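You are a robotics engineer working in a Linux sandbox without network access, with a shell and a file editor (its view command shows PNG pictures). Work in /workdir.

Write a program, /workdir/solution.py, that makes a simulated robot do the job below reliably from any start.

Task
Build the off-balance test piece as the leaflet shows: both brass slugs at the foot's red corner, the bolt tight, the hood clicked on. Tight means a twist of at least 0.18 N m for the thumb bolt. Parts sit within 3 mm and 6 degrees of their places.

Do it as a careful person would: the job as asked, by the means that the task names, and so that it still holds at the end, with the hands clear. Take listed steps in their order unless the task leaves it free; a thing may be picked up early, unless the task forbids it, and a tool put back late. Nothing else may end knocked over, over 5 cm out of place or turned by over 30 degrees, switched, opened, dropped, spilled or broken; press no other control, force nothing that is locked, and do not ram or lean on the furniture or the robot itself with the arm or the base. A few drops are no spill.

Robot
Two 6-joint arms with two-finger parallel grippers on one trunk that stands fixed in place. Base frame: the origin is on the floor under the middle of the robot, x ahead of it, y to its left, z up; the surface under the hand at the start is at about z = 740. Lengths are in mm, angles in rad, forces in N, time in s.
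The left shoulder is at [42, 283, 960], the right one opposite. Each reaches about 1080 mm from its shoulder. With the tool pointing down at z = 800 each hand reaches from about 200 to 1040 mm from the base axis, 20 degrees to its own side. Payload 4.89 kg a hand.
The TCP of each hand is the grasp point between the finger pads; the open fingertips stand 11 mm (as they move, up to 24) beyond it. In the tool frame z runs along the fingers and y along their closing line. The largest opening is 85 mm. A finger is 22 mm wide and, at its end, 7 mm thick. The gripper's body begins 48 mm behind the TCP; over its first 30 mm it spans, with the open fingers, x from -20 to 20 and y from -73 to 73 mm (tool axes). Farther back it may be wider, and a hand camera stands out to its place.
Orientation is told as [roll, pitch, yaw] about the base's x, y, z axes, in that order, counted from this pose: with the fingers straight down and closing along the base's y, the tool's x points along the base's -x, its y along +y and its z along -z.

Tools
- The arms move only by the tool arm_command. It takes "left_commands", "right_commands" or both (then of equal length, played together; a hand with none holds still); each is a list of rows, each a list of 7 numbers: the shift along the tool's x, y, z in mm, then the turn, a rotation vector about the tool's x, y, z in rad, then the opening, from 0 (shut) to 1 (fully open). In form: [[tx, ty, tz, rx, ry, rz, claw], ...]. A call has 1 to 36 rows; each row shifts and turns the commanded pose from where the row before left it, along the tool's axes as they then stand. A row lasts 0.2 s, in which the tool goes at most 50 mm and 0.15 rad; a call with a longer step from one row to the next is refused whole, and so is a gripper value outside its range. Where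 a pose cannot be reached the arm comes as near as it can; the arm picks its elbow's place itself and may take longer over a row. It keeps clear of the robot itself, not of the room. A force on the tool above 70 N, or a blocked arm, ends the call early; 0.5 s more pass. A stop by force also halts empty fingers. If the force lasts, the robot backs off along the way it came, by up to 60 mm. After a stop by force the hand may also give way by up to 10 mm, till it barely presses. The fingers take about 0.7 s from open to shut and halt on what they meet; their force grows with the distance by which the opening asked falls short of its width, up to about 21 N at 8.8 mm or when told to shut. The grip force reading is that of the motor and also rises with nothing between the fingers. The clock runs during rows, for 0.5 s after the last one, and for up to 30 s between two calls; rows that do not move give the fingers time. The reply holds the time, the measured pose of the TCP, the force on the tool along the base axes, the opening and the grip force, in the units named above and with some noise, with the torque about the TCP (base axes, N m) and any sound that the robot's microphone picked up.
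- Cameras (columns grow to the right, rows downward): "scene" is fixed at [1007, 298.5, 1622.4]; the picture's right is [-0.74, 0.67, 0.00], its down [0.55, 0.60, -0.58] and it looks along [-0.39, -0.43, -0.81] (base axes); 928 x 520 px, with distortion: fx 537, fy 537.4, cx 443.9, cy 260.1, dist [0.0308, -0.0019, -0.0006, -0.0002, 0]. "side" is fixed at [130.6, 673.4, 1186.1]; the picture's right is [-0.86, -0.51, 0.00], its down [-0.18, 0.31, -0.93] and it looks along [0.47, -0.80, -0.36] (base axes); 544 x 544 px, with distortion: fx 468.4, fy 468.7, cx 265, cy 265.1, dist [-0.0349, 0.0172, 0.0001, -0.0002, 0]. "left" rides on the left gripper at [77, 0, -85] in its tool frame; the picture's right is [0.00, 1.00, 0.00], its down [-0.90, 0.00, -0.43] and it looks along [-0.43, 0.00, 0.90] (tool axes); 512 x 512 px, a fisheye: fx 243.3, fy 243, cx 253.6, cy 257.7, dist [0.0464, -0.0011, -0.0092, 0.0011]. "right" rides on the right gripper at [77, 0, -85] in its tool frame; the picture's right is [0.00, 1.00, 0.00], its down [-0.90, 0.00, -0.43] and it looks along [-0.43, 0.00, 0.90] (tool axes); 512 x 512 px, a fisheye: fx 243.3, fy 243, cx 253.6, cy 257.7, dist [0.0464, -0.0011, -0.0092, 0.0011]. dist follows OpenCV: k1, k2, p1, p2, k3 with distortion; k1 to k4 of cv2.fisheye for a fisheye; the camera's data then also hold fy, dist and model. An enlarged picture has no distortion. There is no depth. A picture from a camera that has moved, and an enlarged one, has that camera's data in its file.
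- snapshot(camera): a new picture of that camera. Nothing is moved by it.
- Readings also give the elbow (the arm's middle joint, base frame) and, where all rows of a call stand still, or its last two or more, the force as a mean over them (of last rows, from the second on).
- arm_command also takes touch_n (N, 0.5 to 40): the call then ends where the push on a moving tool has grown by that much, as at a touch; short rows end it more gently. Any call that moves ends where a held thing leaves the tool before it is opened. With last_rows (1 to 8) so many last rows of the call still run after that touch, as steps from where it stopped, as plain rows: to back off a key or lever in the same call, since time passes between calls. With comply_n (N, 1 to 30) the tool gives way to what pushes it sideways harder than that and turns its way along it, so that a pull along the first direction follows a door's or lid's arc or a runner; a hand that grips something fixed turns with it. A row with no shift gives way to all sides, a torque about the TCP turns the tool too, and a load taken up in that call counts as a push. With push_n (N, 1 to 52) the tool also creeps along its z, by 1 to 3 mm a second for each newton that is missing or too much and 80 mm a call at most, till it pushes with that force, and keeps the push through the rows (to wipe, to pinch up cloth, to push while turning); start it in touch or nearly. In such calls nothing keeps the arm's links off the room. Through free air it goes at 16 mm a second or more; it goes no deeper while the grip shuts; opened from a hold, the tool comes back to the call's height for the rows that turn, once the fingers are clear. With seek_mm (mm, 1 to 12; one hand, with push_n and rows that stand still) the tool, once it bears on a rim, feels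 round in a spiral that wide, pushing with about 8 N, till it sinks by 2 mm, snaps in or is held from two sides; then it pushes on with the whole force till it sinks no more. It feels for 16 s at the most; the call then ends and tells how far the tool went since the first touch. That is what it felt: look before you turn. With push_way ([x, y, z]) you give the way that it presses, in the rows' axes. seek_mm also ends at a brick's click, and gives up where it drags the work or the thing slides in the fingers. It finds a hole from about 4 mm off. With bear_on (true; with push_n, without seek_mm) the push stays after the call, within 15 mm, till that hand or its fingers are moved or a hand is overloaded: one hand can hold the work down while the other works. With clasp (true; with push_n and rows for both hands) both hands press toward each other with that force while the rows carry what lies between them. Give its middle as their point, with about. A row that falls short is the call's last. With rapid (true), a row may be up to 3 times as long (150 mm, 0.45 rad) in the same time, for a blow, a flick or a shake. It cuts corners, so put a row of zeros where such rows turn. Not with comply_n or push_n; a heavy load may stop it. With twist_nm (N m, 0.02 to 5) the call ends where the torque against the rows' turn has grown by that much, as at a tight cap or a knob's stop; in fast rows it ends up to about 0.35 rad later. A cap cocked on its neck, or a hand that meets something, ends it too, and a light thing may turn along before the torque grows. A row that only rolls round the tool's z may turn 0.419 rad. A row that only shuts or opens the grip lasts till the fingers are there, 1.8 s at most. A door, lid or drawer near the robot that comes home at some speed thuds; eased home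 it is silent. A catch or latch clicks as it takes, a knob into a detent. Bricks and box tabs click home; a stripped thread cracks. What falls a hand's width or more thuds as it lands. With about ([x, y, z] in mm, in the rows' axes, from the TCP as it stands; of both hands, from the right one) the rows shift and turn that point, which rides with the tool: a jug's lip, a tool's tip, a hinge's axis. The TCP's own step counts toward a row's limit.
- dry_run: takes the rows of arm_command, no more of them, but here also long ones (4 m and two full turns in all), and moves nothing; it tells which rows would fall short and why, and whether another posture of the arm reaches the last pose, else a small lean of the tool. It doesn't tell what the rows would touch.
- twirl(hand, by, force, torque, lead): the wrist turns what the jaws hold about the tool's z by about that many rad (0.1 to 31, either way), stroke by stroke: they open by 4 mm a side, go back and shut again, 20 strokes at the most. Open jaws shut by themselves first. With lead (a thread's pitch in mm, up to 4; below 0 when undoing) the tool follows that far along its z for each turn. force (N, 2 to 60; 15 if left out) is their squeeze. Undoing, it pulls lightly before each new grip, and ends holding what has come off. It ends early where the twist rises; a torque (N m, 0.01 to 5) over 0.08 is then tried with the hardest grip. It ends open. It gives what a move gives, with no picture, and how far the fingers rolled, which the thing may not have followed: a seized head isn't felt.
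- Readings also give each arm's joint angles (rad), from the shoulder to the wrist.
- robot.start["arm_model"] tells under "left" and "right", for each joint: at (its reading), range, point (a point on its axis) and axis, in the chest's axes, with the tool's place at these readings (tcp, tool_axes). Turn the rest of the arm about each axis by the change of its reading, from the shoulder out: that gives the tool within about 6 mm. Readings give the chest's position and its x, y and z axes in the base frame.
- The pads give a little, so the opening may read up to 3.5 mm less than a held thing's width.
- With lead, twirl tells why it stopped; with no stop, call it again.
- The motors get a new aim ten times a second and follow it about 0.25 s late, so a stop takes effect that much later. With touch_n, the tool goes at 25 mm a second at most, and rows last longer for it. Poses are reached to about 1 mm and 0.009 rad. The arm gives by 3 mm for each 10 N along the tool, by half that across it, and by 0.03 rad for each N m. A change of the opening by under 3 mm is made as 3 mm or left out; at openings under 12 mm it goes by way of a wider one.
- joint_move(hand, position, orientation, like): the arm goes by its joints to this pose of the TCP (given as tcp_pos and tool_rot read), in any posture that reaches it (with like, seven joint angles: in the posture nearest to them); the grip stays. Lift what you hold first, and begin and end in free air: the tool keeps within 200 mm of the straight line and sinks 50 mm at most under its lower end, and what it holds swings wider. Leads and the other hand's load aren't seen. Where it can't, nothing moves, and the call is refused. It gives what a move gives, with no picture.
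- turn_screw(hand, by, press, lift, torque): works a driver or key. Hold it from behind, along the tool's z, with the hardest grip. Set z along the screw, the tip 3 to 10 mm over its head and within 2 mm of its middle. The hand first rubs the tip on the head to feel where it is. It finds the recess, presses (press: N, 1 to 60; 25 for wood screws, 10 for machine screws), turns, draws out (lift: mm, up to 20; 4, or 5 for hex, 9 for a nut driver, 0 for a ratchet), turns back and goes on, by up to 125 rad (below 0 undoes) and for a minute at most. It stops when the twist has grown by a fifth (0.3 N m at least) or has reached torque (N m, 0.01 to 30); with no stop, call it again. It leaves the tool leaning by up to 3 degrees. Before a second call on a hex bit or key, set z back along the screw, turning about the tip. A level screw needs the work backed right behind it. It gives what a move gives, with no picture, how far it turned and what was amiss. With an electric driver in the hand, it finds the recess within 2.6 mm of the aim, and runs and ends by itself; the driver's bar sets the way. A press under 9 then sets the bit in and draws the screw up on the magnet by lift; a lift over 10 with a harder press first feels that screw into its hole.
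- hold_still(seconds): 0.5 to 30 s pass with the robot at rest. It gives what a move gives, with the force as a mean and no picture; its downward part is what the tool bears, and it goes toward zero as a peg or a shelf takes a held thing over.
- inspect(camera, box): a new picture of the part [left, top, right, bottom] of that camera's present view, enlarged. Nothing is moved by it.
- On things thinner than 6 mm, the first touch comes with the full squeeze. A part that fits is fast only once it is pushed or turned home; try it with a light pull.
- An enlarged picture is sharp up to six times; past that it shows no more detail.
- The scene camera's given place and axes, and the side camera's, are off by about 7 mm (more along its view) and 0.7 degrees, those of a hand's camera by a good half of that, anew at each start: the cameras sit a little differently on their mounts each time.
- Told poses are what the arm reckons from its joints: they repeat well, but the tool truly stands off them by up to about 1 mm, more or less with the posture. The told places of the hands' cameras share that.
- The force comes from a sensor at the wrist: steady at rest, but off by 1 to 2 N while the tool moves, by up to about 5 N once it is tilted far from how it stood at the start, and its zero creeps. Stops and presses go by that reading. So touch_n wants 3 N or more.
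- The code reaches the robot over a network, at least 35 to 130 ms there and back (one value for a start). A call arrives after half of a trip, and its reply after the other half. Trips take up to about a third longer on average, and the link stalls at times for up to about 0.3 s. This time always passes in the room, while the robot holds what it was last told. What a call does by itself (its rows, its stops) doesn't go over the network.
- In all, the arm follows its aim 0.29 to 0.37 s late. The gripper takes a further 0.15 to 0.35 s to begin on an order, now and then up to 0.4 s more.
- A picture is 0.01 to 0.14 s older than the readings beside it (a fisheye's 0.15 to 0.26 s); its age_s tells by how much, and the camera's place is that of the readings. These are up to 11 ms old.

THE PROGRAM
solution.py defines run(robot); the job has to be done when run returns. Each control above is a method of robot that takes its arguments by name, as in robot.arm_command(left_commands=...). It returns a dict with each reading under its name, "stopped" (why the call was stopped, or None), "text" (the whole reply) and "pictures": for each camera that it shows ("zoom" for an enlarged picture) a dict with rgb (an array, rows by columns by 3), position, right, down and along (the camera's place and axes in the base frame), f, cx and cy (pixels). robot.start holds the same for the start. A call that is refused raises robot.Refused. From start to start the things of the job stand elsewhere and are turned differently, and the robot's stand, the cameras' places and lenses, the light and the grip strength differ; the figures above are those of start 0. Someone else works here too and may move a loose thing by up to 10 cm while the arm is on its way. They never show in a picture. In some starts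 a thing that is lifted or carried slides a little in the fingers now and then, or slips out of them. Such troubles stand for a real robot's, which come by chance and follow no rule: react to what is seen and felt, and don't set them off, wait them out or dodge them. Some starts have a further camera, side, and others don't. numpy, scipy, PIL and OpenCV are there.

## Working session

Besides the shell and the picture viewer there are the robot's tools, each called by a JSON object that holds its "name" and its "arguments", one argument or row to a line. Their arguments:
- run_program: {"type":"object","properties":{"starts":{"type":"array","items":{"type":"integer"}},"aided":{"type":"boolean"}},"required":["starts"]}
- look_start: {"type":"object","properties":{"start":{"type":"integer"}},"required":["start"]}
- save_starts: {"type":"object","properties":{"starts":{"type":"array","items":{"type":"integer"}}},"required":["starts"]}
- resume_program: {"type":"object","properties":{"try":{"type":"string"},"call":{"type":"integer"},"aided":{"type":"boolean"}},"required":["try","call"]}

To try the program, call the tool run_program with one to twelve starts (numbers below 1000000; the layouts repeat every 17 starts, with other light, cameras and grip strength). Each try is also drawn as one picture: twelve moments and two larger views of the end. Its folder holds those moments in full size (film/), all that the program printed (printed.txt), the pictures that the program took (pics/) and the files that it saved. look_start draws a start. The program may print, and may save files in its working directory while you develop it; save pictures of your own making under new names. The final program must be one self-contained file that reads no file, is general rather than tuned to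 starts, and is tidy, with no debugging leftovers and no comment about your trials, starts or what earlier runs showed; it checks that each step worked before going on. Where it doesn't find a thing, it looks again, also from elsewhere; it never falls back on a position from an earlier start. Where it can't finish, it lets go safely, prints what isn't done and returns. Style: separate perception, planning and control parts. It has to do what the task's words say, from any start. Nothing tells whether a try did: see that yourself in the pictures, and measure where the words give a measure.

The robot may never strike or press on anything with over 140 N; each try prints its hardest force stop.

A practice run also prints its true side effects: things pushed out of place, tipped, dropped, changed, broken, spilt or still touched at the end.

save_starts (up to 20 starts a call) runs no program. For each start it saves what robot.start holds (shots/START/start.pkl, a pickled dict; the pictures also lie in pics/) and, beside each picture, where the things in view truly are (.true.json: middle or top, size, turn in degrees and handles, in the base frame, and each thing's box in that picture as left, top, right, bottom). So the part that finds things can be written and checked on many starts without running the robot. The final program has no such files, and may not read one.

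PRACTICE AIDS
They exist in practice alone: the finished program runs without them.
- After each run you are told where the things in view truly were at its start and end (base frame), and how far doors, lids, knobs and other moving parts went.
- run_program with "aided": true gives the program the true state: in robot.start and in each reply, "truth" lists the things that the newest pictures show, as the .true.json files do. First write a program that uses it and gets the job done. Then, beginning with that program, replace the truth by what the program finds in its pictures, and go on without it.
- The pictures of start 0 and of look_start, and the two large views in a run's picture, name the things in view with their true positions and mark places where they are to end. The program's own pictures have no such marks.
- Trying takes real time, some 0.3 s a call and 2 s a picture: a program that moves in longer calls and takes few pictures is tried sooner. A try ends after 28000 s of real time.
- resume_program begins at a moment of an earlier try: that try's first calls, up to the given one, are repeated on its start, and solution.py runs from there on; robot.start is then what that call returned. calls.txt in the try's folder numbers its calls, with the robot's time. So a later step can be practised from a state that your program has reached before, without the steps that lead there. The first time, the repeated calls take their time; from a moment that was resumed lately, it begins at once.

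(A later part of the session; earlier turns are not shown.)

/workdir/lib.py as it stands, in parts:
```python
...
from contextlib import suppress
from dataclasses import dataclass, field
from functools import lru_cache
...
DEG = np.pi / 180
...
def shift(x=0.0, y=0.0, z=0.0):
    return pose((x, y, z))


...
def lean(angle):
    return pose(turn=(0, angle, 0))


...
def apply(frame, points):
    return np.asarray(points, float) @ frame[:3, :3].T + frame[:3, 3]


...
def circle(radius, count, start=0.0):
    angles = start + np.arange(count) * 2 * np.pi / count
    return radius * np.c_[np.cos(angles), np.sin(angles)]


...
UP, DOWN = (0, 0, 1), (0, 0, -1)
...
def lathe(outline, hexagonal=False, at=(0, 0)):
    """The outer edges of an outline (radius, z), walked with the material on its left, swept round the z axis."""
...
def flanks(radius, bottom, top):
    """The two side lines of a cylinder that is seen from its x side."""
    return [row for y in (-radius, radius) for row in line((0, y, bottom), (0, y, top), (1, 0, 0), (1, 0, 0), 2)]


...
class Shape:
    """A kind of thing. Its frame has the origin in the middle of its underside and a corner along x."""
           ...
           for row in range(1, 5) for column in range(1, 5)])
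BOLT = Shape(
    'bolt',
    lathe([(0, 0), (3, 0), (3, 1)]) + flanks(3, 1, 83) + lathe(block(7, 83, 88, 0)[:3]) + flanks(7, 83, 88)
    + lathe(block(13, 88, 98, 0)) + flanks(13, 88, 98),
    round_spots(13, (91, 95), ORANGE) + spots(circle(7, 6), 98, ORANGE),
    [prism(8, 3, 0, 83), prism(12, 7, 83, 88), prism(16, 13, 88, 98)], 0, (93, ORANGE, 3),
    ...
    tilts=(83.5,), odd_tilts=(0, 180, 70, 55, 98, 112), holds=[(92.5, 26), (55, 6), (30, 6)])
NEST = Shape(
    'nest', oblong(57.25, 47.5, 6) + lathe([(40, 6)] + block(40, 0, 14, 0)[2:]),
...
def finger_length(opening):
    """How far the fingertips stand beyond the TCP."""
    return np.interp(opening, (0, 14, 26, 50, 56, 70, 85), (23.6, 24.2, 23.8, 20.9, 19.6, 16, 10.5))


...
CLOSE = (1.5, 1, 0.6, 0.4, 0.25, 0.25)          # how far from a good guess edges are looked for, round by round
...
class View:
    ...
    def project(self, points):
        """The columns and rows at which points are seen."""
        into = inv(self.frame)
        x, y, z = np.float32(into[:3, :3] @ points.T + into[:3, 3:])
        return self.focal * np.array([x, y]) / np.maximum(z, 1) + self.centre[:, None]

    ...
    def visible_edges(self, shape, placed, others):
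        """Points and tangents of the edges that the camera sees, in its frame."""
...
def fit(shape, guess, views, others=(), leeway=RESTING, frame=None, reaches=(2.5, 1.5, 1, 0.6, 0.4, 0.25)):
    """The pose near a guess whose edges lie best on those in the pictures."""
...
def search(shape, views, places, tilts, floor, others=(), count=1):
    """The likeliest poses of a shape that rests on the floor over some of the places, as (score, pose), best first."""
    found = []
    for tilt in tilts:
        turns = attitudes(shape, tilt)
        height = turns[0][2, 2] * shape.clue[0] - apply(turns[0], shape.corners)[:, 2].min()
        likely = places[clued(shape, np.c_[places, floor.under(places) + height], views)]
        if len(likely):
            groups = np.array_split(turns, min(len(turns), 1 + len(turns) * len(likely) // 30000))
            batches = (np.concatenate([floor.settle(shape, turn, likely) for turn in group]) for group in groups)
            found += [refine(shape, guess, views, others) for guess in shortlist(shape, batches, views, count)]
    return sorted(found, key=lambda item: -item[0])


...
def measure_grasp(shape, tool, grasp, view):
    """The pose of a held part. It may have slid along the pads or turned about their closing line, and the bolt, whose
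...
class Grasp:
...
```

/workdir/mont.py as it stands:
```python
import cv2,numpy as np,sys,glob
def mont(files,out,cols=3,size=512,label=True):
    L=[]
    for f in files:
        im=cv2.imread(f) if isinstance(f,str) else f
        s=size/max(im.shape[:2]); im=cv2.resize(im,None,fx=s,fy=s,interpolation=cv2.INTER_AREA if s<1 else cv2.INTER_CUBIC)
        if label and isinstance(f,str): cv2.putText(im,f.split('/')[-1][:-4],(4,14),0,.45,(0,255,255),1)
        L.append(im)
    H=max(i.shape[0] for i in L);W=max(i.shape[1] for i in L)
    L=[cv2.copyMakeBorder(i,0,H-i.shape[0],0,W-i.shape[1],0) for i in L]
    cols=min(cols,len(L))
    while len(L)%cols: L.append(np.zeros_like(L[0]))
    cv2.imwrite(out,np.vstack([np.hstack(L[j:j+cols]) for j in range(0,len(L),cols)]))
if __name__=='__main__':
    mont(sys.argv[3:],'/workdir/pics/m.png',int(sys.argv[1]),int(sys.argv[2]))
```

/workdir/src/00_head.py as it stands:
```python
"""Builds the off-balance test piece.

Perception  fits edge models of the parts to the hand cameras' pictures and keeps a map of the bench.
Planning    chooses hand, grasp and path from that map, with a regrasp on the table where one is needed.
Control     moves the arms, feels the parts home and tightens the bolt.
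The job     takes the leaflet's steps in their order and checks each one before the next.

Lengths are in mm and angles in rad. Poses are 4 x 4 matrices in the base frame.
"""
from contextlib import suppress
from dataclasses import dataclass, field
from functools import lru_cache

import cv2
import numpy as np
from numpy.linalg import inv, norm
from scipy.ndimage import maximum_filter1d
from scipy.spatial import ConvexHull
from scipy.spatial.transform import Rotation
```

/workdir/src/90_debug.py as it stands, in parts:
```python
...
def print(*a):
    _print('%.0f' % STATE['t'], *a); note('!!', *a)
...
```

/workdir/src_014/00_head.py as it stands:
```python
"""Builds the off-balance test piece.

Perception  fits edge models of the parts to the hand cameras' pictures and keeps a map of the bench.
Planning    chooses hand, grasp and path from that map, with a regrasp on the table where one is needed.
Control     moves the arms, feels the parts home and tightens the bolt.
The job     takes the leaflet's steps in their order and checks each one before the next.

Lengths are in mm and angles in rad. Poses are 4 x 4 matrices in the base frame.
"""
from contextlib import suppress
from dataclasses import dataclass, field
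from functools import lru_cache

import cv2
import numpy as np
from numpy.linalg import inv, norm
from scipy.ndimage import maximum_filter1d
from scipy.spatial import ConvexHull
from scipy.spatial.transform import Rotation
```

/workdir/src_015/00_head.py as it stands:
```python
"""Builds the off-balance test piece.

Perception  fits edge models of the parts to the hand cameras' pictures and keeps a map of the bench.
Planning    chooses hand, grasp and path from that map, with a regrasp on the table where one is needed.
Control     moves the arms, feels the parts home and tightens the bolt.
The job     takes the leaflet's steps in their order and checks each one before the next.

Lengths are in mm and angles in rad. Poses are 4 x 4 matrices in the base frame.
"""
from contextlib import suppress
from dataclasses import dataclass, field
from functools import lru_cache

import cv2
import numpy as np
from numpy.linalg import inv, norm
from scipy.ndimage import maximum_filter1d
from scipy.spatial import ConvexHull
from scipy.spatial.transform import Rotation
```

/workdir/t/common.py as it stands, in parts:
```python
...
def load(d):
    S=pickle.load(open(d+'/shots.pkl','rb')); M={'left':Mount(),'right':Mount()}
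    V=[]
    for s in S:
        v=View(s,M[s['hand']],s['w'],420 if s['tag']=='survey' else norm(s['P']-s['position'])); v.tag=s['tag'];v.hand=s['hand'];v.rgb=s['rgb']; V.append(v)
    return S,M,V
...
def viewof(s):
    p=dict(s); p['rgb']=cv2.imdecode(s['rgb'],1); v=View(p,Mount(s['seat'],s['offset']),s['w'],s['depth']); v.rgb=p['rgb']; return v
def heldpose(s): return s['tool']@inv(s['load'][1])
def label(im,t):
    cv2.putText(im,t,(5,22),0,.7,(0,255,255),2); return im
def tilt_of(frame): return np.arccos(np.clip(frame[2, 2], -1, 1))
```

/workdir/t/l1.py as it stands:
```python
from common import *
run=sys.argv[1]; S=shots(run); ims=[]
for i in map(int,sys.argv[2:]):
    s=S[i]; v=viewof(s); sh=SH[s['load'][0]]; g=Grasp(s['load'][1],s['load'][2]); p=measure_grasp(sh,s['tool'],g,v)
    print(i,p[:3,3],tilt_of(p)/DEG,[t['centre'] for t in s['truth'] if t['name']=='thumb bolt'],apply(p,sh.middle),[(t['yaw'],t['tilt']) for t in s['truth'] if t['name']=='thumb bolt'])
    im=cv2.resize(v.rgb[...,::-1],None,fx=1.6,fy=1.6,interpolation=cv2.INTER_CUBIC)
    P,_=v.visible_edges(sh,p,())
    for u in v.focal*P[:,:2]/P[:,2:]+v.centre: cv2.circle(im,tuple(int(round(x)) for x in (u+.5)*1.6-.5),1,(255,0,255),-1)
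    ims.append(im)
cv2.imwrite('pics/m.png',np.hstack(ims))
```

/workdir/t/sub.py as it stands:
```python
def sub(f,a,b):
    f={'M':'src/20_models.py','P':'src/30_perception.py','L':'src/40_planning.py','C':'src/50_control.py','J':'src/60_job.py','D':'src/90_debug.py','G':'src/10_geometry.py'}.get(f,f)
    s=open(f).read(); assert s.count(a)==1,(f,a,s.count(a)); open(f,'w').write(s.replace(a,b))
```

```bash
cd /workdir && export OMP_NUM_THREADS=1 && PYTHONPATH=t python t/l1.py 017_start80 69 74 79; grep -n -A40 "STEP bolt" runs/017_start80/log.txt | cut -c1-220 | head -120
```

```text
319: 510.8 ==== STEP bolt
320- 510.8 PLAN bolt [ 702.  -247.9  752.8] right table [ 780.  -388.7  743.2] w 6 tilts 7 6 q7 [-13.8 -83.7]
321- 518.3     r 13  [ 698.1 -248.4  817.2] F [0.6, 0.1, -0.3] Tz 0.0 w 18.7  
322- 518.3   shot 60 look_closely
323- 518.3 REFINE bolt 0.54 [ 0.6 -0.7 -0.   0.   0.  -0.4] tilt 83.5
324- 518.3 TRUE [ 702.7 -248.3  752.8] [([702.0, -247.0, 751.0], -10.0, 80)]
325- 518.3 PLAN bolt [ 702.7 -248.3  752.8] right table [ 780.  -388.7  743.2] w 6 tilts 7 6 q7 [-14.1 -83.7]
326- 524.9     r 11 {'touch_n': 5} [ 699.1 -248.1  773.4] F [0.2, -0.1, -0.2] Tz -0.01 w 18.7  
327- 526.5     r 1  [ 699.1 -248.1  773.4] F [0.3, 0.1, -0.1] Tz 0.0 w 6.1  
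328- 526.5 INJECT drop at row 12 of 19
329- 530.6     r 16  [ 779.1 -336.9  788.1] F [0.2, -0.3, -0.5] Tz 0.01 w 10.1  
330- 532.0     r 1  [ 779.  -336.9  788. ] F [0.7, 0.0, -0.3] Tz 0.01 w 0.0  
331- 532.0 !! injected drop of the bolt
332- 533.5     r 1  [ 779.  -336.9  788. ] F [0.2, 0.2, -0.3] Tz 0.0 w 18.7  
333- 535.1     r 4  [ 779.7 -336.9  832.9] F [0.5, -0.4, -0.5] Tz -0.01 w 18.7  
334- 536.9     r 1  [ 779.7 -336.9  832.8] F [0.7, -0.3, -0.8] Tz -0.01 w 85.3  
335- 539.8     r 10  [ 816.4 -273.   970.8] F [0.0, -0.1, -0.8] Tz -0.02 w 85.3  
336- 539.8   shot 61 look_round
337- 545.4     r 22  [ 705.6 -335.9  970.7] F [0.3, -0.4, -0.5] Tz 0.0 w 85.3  
338- 545.4   shot 62 look_round
339- 551.0     r 22  [ 817.2 -401.3  971. ] F [0.1, 0.0, -0.5] Tz -0.01 w 85.3  
340- 551.0   shot 63 look_round
341- 551.0 STOCK missing [] bol[ 868 -419  749]84 hoo[ 402 -191  754]0
342- 551.0 PLAN bolt [ 868.3 -418.7  748.8] right table [ 790.  -341.3  743.2] w 26 tilts 6 6 q7 [ -5.1 -80.7]
343- 565.0     r 24  [ 907.5 -429.2  818.3] F [0.0, -0.6, -0.4] Tz 0.01 w 39.6  
344- 565.0   shot 64 look_closely
345- 565.0 REFINE bolt 0.49 [ 0.2  1.7 -0.   0.   0.  -0.7] tilt 83.5
346- 565.0 TRUE [ 868.3 -417.6  748.8] [([869.0, -418.0, 748.0], -113.0, 83)]
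347- 565.0 PLAN bolt [ 868.3 -417.6  748.8] right table [ 790.  -341.3  743.2] w 26 tilts 6 6 q7 [ -5.8 -80.7]
348- 571.0     r 10 {'touch_n': 5} [ 908.3 -429.2  773.1] F [0.3, -0.4, 0.0] Tz 0.0 w 39.6  
349- 572.6     r 1  [ 908.4 -429.2  773.1] F [0.1, -0.8, 0.1] Tz 0.02 w 25.6  
350- 572.6 INJECT drop at row 5 of 16
351- 575.3     r 9  [ 824.5 -430.8  791.3] F [0.1, -0.6, -0.1] Tz 0.0 w 29.5  
352- 576.7     r 1  [ 824.5 -430.9  791.3] F [0.2, -0.5, -0.4] Tz 0.01 w 0.0  
353- 576.7 !! injected drop of the bolt
354- 578.3     r 1  [ 824.5 -430.9  791.3] F [0.2, -0.4, 0.0] Tz 0.0 w 38.9  
355- 579.7     r 3  [ 824.3 -430.6  836.4] F [0.2, -0.9, -0.5] Tz -0.01 w 38.9  
356- 581.5     r 1  [ 824.3 -430.7  836.2] F [0.1, -0.8, -0.2] Tz -0.01 w 85.0  
357- 585.1     r 13  [ 818.2 -365.6  970.7] F [-0.1, -0.5, -0.4] Tz -0.02 w 85.0  
358- 585.1   shot 65 look_round
359- 590.6     r 22  [ 706.  -430.8  971.1] F [0.6, -0.3, 0.0] Tz -0.02 w 85.0  Traceback (most recent call last):
  File "/workdir/t/l1.py", line 1, in <module>
    from common import *
  File "/workdir/t/common.py", line 2, in <module>
    from lib import *
  File "/workdir/lib.py", line 14, in <module>
    import cv2
ModuleNotFoundError: No module named 'cv2'
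```

View /workdir/pics/m.png

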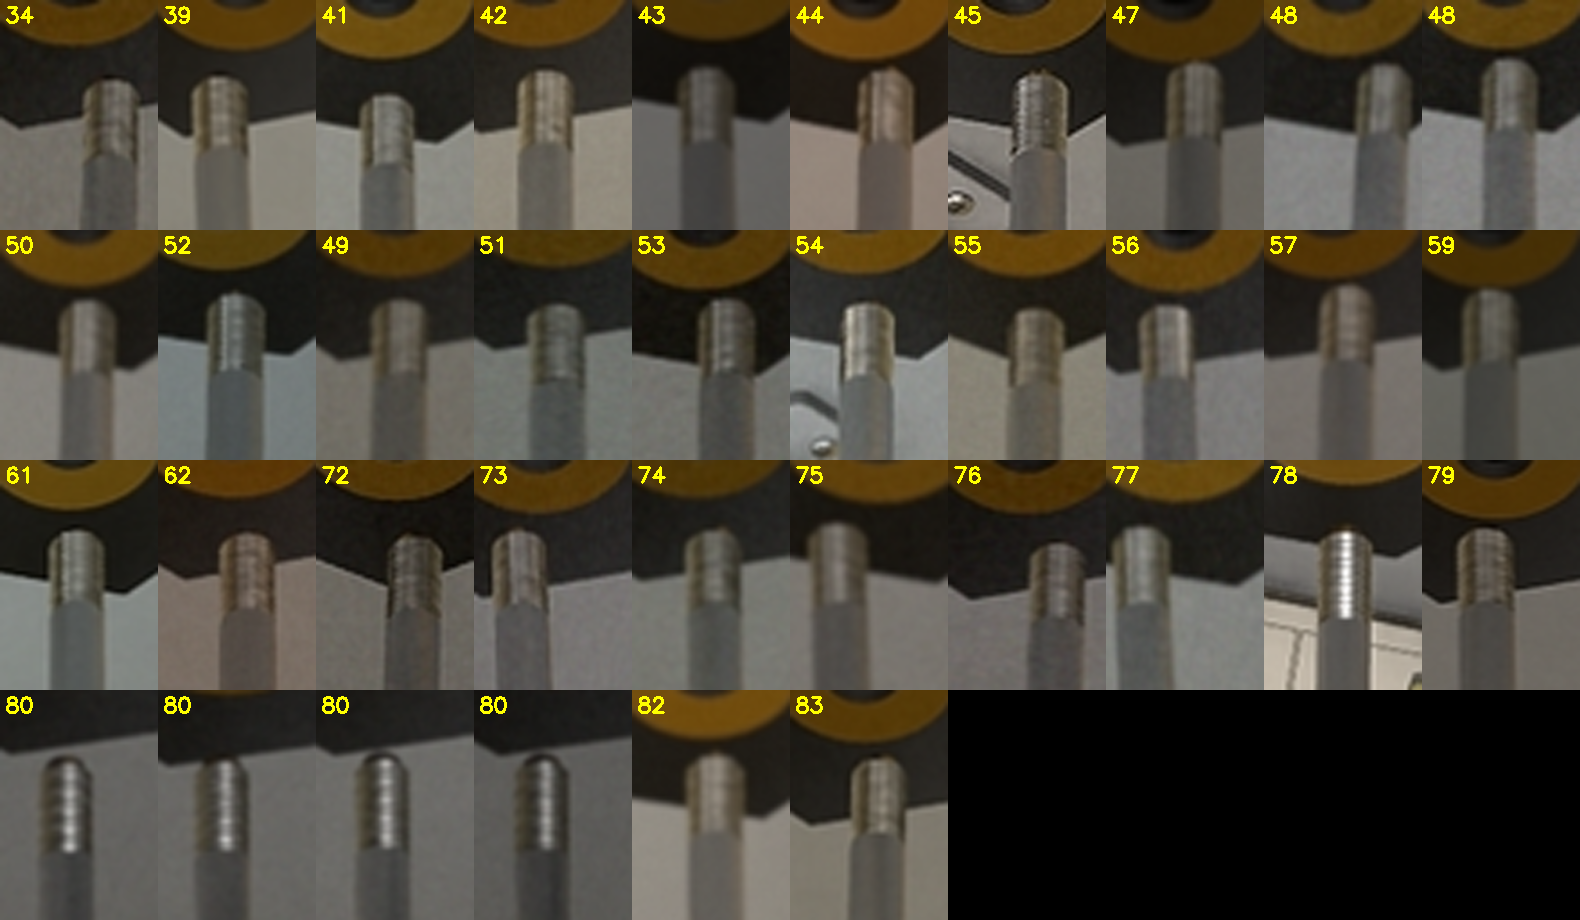

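View /workdir/pics/m.png

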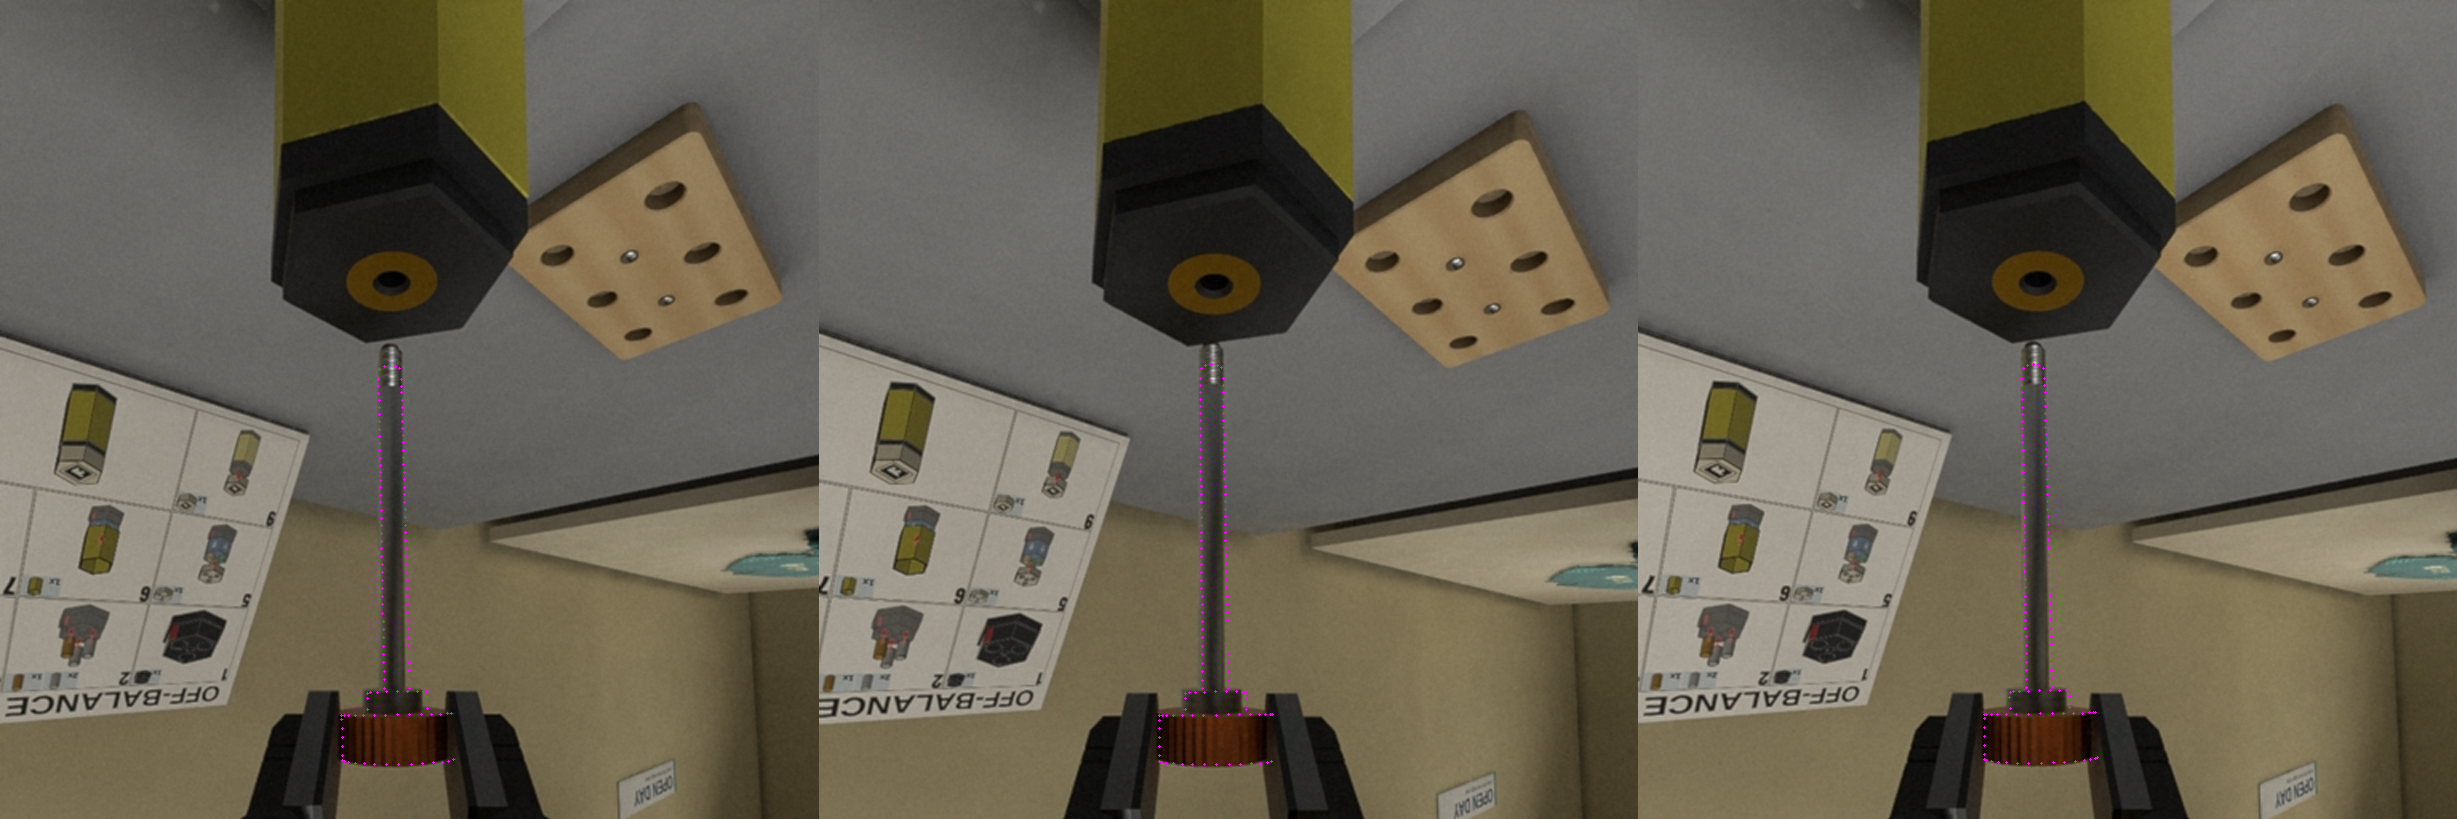

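```bash
cd /workdir && export OMP_NUM_THREADS=1 && cat > t/l4.py <<'E'
from common import *
B=pickle.load(open('t/bolts.pkl','rb')); ims=[]
for s in [s for s in B if s['first'] and tilt_of(heldpose(s))<.1][::4][:10]:
    v=viewof(s); n=heldpose(s); fr=s['tool']@shift(z=finger_length(26)-6)
    p=fit(BOLT,n,[v],(),(0.8,.3,1.5,.01,.01,.01),fr,(2.5,)+CLOSE)
    u=v.project(apply(p,[(0,0,90)]))[:,0]; k=4
    im=cv2.resize(cv2.getRectSubPix(v.rgb[...,::-1].copy(),(100,90),tuple(map(float,u))),None,fx=k,fy=k,interpolation=cv2.INTER_CUBIC)
    im=np.uint8((im/255.)**.6*255)
    P,_=v.visible_edges(BOLT,p,())
    for w in v.focal*P[:,:2]/P[:,2:]+v.centre: cv2.circle(im,tuple(int(round(x)) for x in (w-u+(50,45))*k-.5),1,(255,0,255),-1)
    ims.append(label(im,s['run']+' eye z %.0f'%apply(inv(p),v.eye)[2]))
ims+=[ims[0]*0]*(-len(ims)%5)
cv2.imwrite('pics/m.png',np.vstack([np.hstack(ims[k:k+5]) for k in range(0,len(ims),5)]))
E
python3 t/l4.py
```

```text
(no output)
```

View /workdir/pics/m.png

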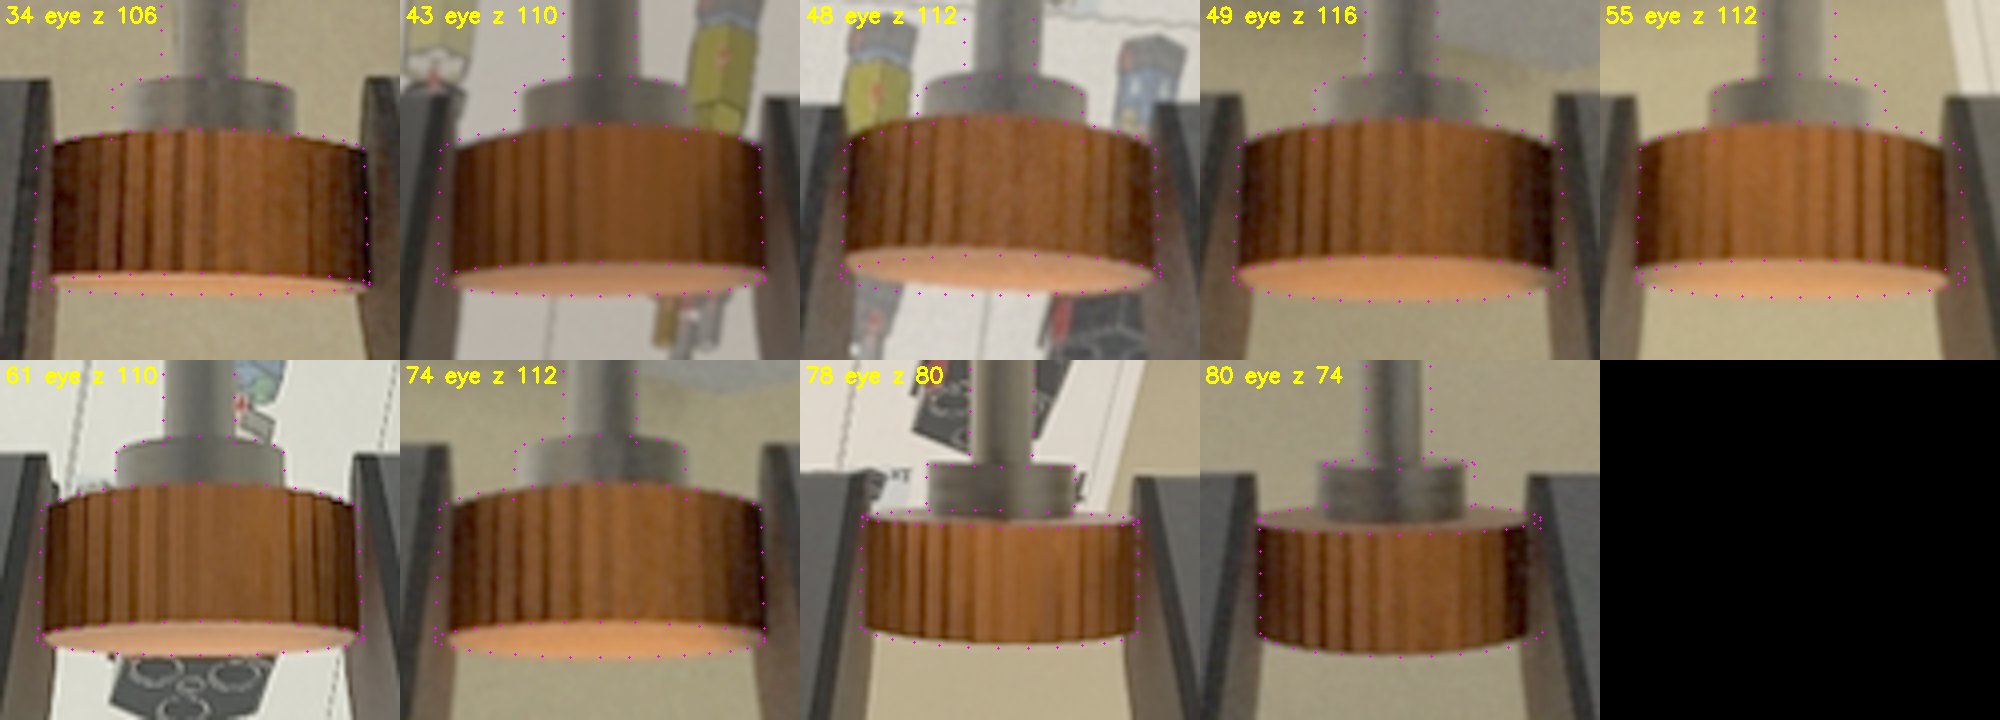

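```bash
cd /workdir && export OMP_NUM_THREADS=1 && cp -r src src_017 && PYTHONPATH=$PYTHONPATH:t python3 - <<'E'
from sub import sub
sub('src/00_head.py','from dataclasses import dataclass, field','from dataclasses import dataclass, field, replace')
sub('M',"""BOLT = Shape(
    'bolt',
    lathe([(0, 0), (3, 0), (3, 1)]) + flanks(3, 1, 83) + lathe""","""BOLT_TIP = lathe([(2.3, 0), (3, 0.7), (3, 2)])
BOLT = Shape(
    'bolt',
    BOLT_TIP + flanks(3, 1, 83) + lathe""")
sub('M',"""NEST = Shape(""","""HELD_BOLT = replace(BOLT, edges=list(BOLT.edges) + 9 * BOLT_TIP)      # in the hand, its tip is what counts most
NEST = Shape(""")
sub('P',"""    found = []
    for cock in np.arange(-6, 6.1) * DEG if shape is BOLT else (0,):
""","""    shape, cocks = (HELD_BOLT, np.arange(-6, 6.1) * DEG) if shape is BOLT else (shape, (0,))
    found = []
    for cock in cocks:
""")
E
cp lib.py t/oldlib.py; ./build.sh lib; cat > t/l5.py <<'E'
from common import *
import oldlib
B=pickle.load(open('t/bolts.pkl','rb')); R=[]; rng=np.random.default_rng(0)
for s in B[int(sys.argv[1])::2]:
    if not s['first']: continue
    v=viewof(s); n=heldpose(s); g=Grasp(s['load'][1],s['load'][2])
    o=oldlib.measure_grasp(oldlib.BOLT,s['tool'],g,v); p=measure_grasp(BOLT,s['tool'],g,v)
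    fr=s['tool']@shift(z=finger_length(26)-6); a=rng.choice([-14,-8,-4,4,8,14]); dx,dz=rng.uniform(-2,2),rng.uniform(-6,1)
    n2=fr@shift(dx,0,dz)@lean(a*DEG)@inv(fr)@n; q=measure_grasp(BOLT,s['tool'],Grasp(inv(n2)@s['tool'],g.width),v)
    c=(v.eye-n[:3,3])*(1,1,0); c/=norm(c); A=np.array([c,np.cross(UP,c),UP])
    tr=A@(apply(p,BOLT.middle)-s['bolt']['centre']) if s['bolt'] else None
    tro=A@(apply(o,BOLT.middle)-s['bolt']['centre']) if s['bolt'] else None
    print(s['run'],s['i'],'w',g.width,'tilt %.0f'%(tilt_of(n)/DEG),'old',A@(o-n)[:3,3],'new',A@(p-n)[:3,3],'pert',a,A@(q-p)[:3,3],'true o/n',tro,tr,flush=True)
E
(python3 t/l5.py 0 > t/l5a.out & python3 t/l5.py 1 > t/l5b.out; wait); sort t/l5a.out t/l5b.out
```

```text
34 67 w 26 tilt 84 old [ 0.14  0.28 -2.13] new [ 0.3  -0.69 -1.36] pert 14 [-1.63 -1.13 14.52] true o/n [-0.72  0.89 -1.37] [-0.54 -0.08 -0.53]
34 73 w 26 tilt 0 old [ 3.47 -3.69  0.24] new [-2.11 -3.61  0.33] pert 14 [1.02 0.06 0.95] true o/n [ 2.23  0.11 -0.53] [-1.75  0.19 -0.4 ]
39 55 w 26 tilt 0 old [-1.22  1.93  0.02] new [-1.8   1.99  0.04] pert 4 [-0.21  0.   -0.17] true o/n [-0.56 -0.23  0.73] [-0.89 -0.2   0.75]
41 53 w 26 tilt 0 old [-1.87  1.17 -1.21] new [-6.14  1.05 -1.16] pert 4 [0.06 0.   0.06] true o/n [ 1.95  0.51 -0.08] [-0.83  0.47 -0.06]
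42 53 w 26 tilt 83 old [-0.2  -6.43 -0.16] new [-0.07 -5.03 -0.35] pert 4 [ 0.03 -0.17  4.99] true o/n [-0.54 -2.06 -0.1 ] [-0.42 -1.42 -0.25]
42 55 w 26 tilt 0 old [-1.56  1.61 -1.18] new [-2.62  1.3  -1.4 ] pert 4 [ 0.98 -0.02  0.97] true o/n [-0.04 -0.32 -0.37] [-1.28 -0.47 -0.6 ]
43 59 w 26 tilt 0 old [-0.17  0.2   0.03] new [-0.31  0.3   0.19] pert 14 [18.24 -0.64 -0.32] true o/n [ 0.44 -0.04  0.25] [0.56 0.01 0.41]
44 68 w 26 tilt 0 old [ 0.04 -1.77  0.11] new [-0.79 -1.82  0.12] pert 14 [-0.06 -0.   -0.07] true o/n [-0.57  0.41 -0.22] [-1.04  0.39 -0.2 ]
45 59 w 26 tilt 84 old [ 0.04  0.07 -0.77] new [-0.2   0.06 -1.26] pert -8 [-0.91 -0.02 -0.43] true o/n [1.43 0.69 0.44] [1.19 0.68 0.  ]
45 66 w 6 tilt 84 old [-0.   -0.05 -0.03] new [ 0.9  -0.14  0.2 ] pert -8 [-5.14  0.32 -7.6 ] true o/n [0.74 0.39 0.06] [1.65 0.32 0.38]
45 72 w 26 tilt 0 old [-0.8  -1.22 -0.47] new [-2.13 -1.32 -0.61] pert 8 [-2.22 -0.05 -2.1 ] true o/n [ 0.1   0.54 -0.04] [-1.26  0.5  -0.18]
47 56 w 26 tilt 0 old [-1.87 -1.4  -1.53] new [-1.55 -1.32 -1.52] pert 8 [ 0.01 -0.01  0.03] true o/n [-1.39  0.36 -0.98] [-1.19  0.39 -0.97]
48 60 w 26 tilt 0 old [-1.86 -4.92 -1.01] new [-1.26 -4.93 -1.03] pert 14 [-0.03  0.   -0.03] true o/n [-0.86  0.26  0.19] [-0.52  0.26  0.17]
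48 65 w 26 tilt 0 old [-1.48 -0.91 -1.43] new [-0.8  -0.92 -1.44] pert -8 [0.22 0.01 0.18] true o/n [-0.93  0.39 -0.91] [-0.54  0.39 -0.92]
49 53 w 26 tilt 0 old [ 0.35 -0.34 -0.03] new [-0.78 -0.42  0.06] pert -14 [-0.35  0.   -0.3 ] true o/n [0.6  0.13 0.54] [-0.01  0.09  0.63]
50 54 w 26 tilt 0 old [ 0.14 -1.23 -0.04] new [-1.04 -1.17 -0.01] pert 14 [15.38  0.91 -1.29] true o/n [ 0.17 -0.44 -0.01] [-0.49 -0.41  0.02]
51 76 w 26 tilt 0 old [-0.17 -0.48 -0.41] new [-2.29 -0.42 -0.67] pert -4 [-0.19  0.   -0.15] true o/n [0.78 0.09 0.71] [-1.2   0.1   0.45]
52 53 w 26 tilt 84 old [ 0.03  0.3  -0.33] new [-1.18 -2.02 -6.31] pert -4 [ 0.29 -0.02  0.27] true o/n [ 1.5  -0.1   0.21] [ 0.06 -1.25 -4.16]
52 55 w 26 tilt 0 old [-2.5   0.35 -1.7 ] new [-1.92  0.26 -1.69] pert -8 [-0.04  0.   -0.02] true o/n [-2.09  0.15 -2.25] [-1.75  0.1  -2.25]
53 75 w 26 tilt 0 old [-0.61 -1.81 -0.78] new [-1.93 -1.79 -1.04] pert 8 [-0.18 -0.   -0.17] true o/n [-0.23  0.64  0.66] [-1.59  0.64  0.41]
54 85 w 26 tilt 0 old [-0.15  0.2  -0.32] new [-1.94  0.14 -0.56] pert -14 [ 0.09 -0.    0.07] true o/n [-0.2  -0.01 -0.66] [-1.96 -0.04 -0.9 ]
55 77 w 26 tilt 0 old [ 0.21 -0.37  0.27] new [-2.09 -0.6   0.07] pert -4 [0.69 0.01 0.72] true o/n [1.1  0.76 0.18] [-0.83  0.66 -0.02]
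56 53 w 26 tilt 0 old [-3.37  2.16 -0.67] new [-2.08  2.2  -0.43] pert 8 [-0.12 -0.01 -0.1 ] true o/n [-2.7   0.43 -0.08] [-1.21  0.43  0.15]
57 59 w 26 tilt 83 old [ 1.14 -4.75 -0.91] new [ 0.4  -3.13 -0.13] pert 14 [ 0.59  0.06 20.14] true o/n [-0.33 -2.59  0.08] [-0.83 -1.85  0.56]
57 61 w 26 tilt 0 old [-1.98 -0.11 -1.91] new [-0.93 -0.25 -1.93] pert -4 [ 0.24 -0.    0.21] true o/n [-2.49  0.52 -0.83] [-1.91  0.45 -0.85]
59 110 w 26 tilt 84 old [ 3.17  5.83 -0.52] new [ 2.19  2.92 -0.62] pert 14 [ 0.02 -0.01  0.31] true o/n [ 0.71  1.56 -0.12] [ 0.27  0.21 -0.2 ]
59 112 w 26 tilt 0 old [-1.71  1.38 -1.39] new [-0.96  1.34 -1.4 ] pert 8 [ 0.05 -0.    0.05] true o/n [-1.56  0.71 -0.65] [-1.13  0.7  -0.66]
61 96 w 26 tilt 83 old [ 0.63 -3.04 -0.42] new [ 0.55 -3.02 -0.25] pert 8 [-0.01 -0.14 -0.18] true o/n [-0.33 -0.77 -0.37] [-0.41 -0.76 -0.27]
61 98 w 26 tilt 0 old [-0.13  0.19  0.11] new [-1.09  0.23 -0.08] pert -4 [-0.04 -0.   -0.03] true o/n [-0.15 -0.37 -0.73] [-1.28 -0.36 -0.92]
62 62 w 26 tilt 83 old [-0.15 -0.93  0.93] new [-1.89 -0.96 -2.01] pert -4 [-0.76 -0.   -0.55] true o/n [ 0.64 -0.46  1.79] [-1.11 -0.52 -1.06]
62 64 w 26 tilt 0 old [ 3.15 -1.52 -0.48] new [-1.36 -1.4  -0.01] pert -8 [0.89 0.01 0.79] true o/n [ 1.48  0.1  -0.33] [-1.08  0.16  0.18]
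72 75 w 26 tilt 0 old [-2.77 -2.03 -0.13] new [-1.71 -2.13  0.02] pert -8 [ 1.08 -0.03  1.08] true o/n [-1.28  0.65 -0.64] [-0.09  0.59 -0.49]
73 98 w 26 tilt 0 old [-3.02  3.87 -1.15] new [-1.86  3.89 -0.83] pert 8 [-0.2   0.01 -0.17] true o/n [-2.81  0.35 -0.82] [-1.38  0.35 -0.5 ]
74 96 w 26 tilt 84 old [ 0.26  0.2  -2.38] new [ 0.22  0.2  -2.08] pert 8 [ 0.49 -0.27 -6.91] true o/n [-1.11 -0.51 -1.64] [-1.14 -0.51 -1.48]
74 98 w 26 tilt 0 old [-0.54 -0.37 -0.23] new [-1.08 -0.34 -0.23] pert 4 [-0.13  0.   -0.1 ] true o/n [0.04 0.   0.35] [-0.28  0.02  0.35]
75 81 w 26 tilt 0 old [-1.78  3.02 -1.18] new [-1.25  3.18 -1.15] pert 4 [-0.96  0.01 -0.92] true o/n [-1.59  0.13 -0.18] [-1.28  0.22 -0.15]
76 70 w 26 tilt 84 old [-0.01 -0.09 -0.8 ] new [ 0.98  3.06 -2.37] pert -8 [ 0.01  0.02 -7.33] true o/n [ 0.34 -2.23 -0.16] [ 0.26 -0.43 -0.01]
76 72 w 26 tilt 0 old [ 0.43 -3.6   0.01] new [-3.51 -3.5  -0.54] pert -8 [-0.11  0.   -0.09] true o/n [2.43 0.82 1.04] [-1.2   0.82  0.5 ]
77 84 w 26 tilt 0 old [-1.81  5.18 -1.24] new [-1.81  5.06 -1.24] pert 14 [-0.05 -0.01 -0.05] true o/n [-1.02  0.63 -0.22] [-1.01  0.56 -0.22]
78 87 w 26 tilt 0 old [-5.09 -0.23 -0.9 ] new [-2.61 -0.2  -1.2 ] pert 14 [23.35 -0.47  0.56] true o/n [-2.91 -0.83  0.72] [-1.88 -0.81  0.45]
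79 67 w 26 tilt 83 old [-0.16  0.06 -1.11] new [-3.17  0.19 -7.71] pert -4 [-0.1  -0.   -0.05] true o/n [ 0.54  0.56 -0.13] [-2.7   0.6  -5.12]
79 69 w 26 tilt 0 old [-2.41  1.77 -0.83] new [-1.37  1.82 -0.64] pert -4 [-0.28 -0.   -0.26] true o/n [-2.2   1.09 -0.47] [-1.01  1.1  -0.28]
80 69 w 26 tilt 0 old [-9.81  1.69  0.79] new [ 1.53  1.66 -0.77] pert 8 [ 1.92 -0.04  0.7 ] true o/n [-4.33 -0.65  0.51] [ 1.42 -0.66 -0.77]
80 74 w 26 tilt 0 old [-10.26   1.7    0.67] new [-1.4   0.98 -0.62] pert 4 [-0.2   0.67  0.01] true o/n [-4.34 -0.05  1.01] [-0.58 -0.32  0.01]
80 79 w 26 tilt 0 old [-10.46   1.56   0.3 ] new [ 0.81  1.61 -1.16] pert -14 [-22.75  -0.03   4.63] true o/n [-4.68 -0.87  0.31] [ 1.09 -0.84 -0.86]
80 84 w 26 tilt 0 old [-1.68  1.39 -0.65] new [-1.48  1.33 -0.68] pert 4 [ 0.38 -0.    0.13] true o/n [-0.63 -0.14 -0.02] [-0.53 -0.18 -0.04]
82 96 w 26 tilt 0 old [-0.9  -0.38 -0.26] new [-0.45 -0.4  -0.28] pert 8 [-0.06  0.   -0.05] true o/n [-0.98  0.49  0.88] [-0.72  0.48  0.86]
83 79 w 26 tilt 0 old [-1.64 -1.19 -1.22] new [-2.02 -1.16 -1.22] pert -4 [ 0.01 -0.01  0.  ] true o/n [-0.7  -0.5  -0.39] [-0.93 -0.49 -0.4 ]
```

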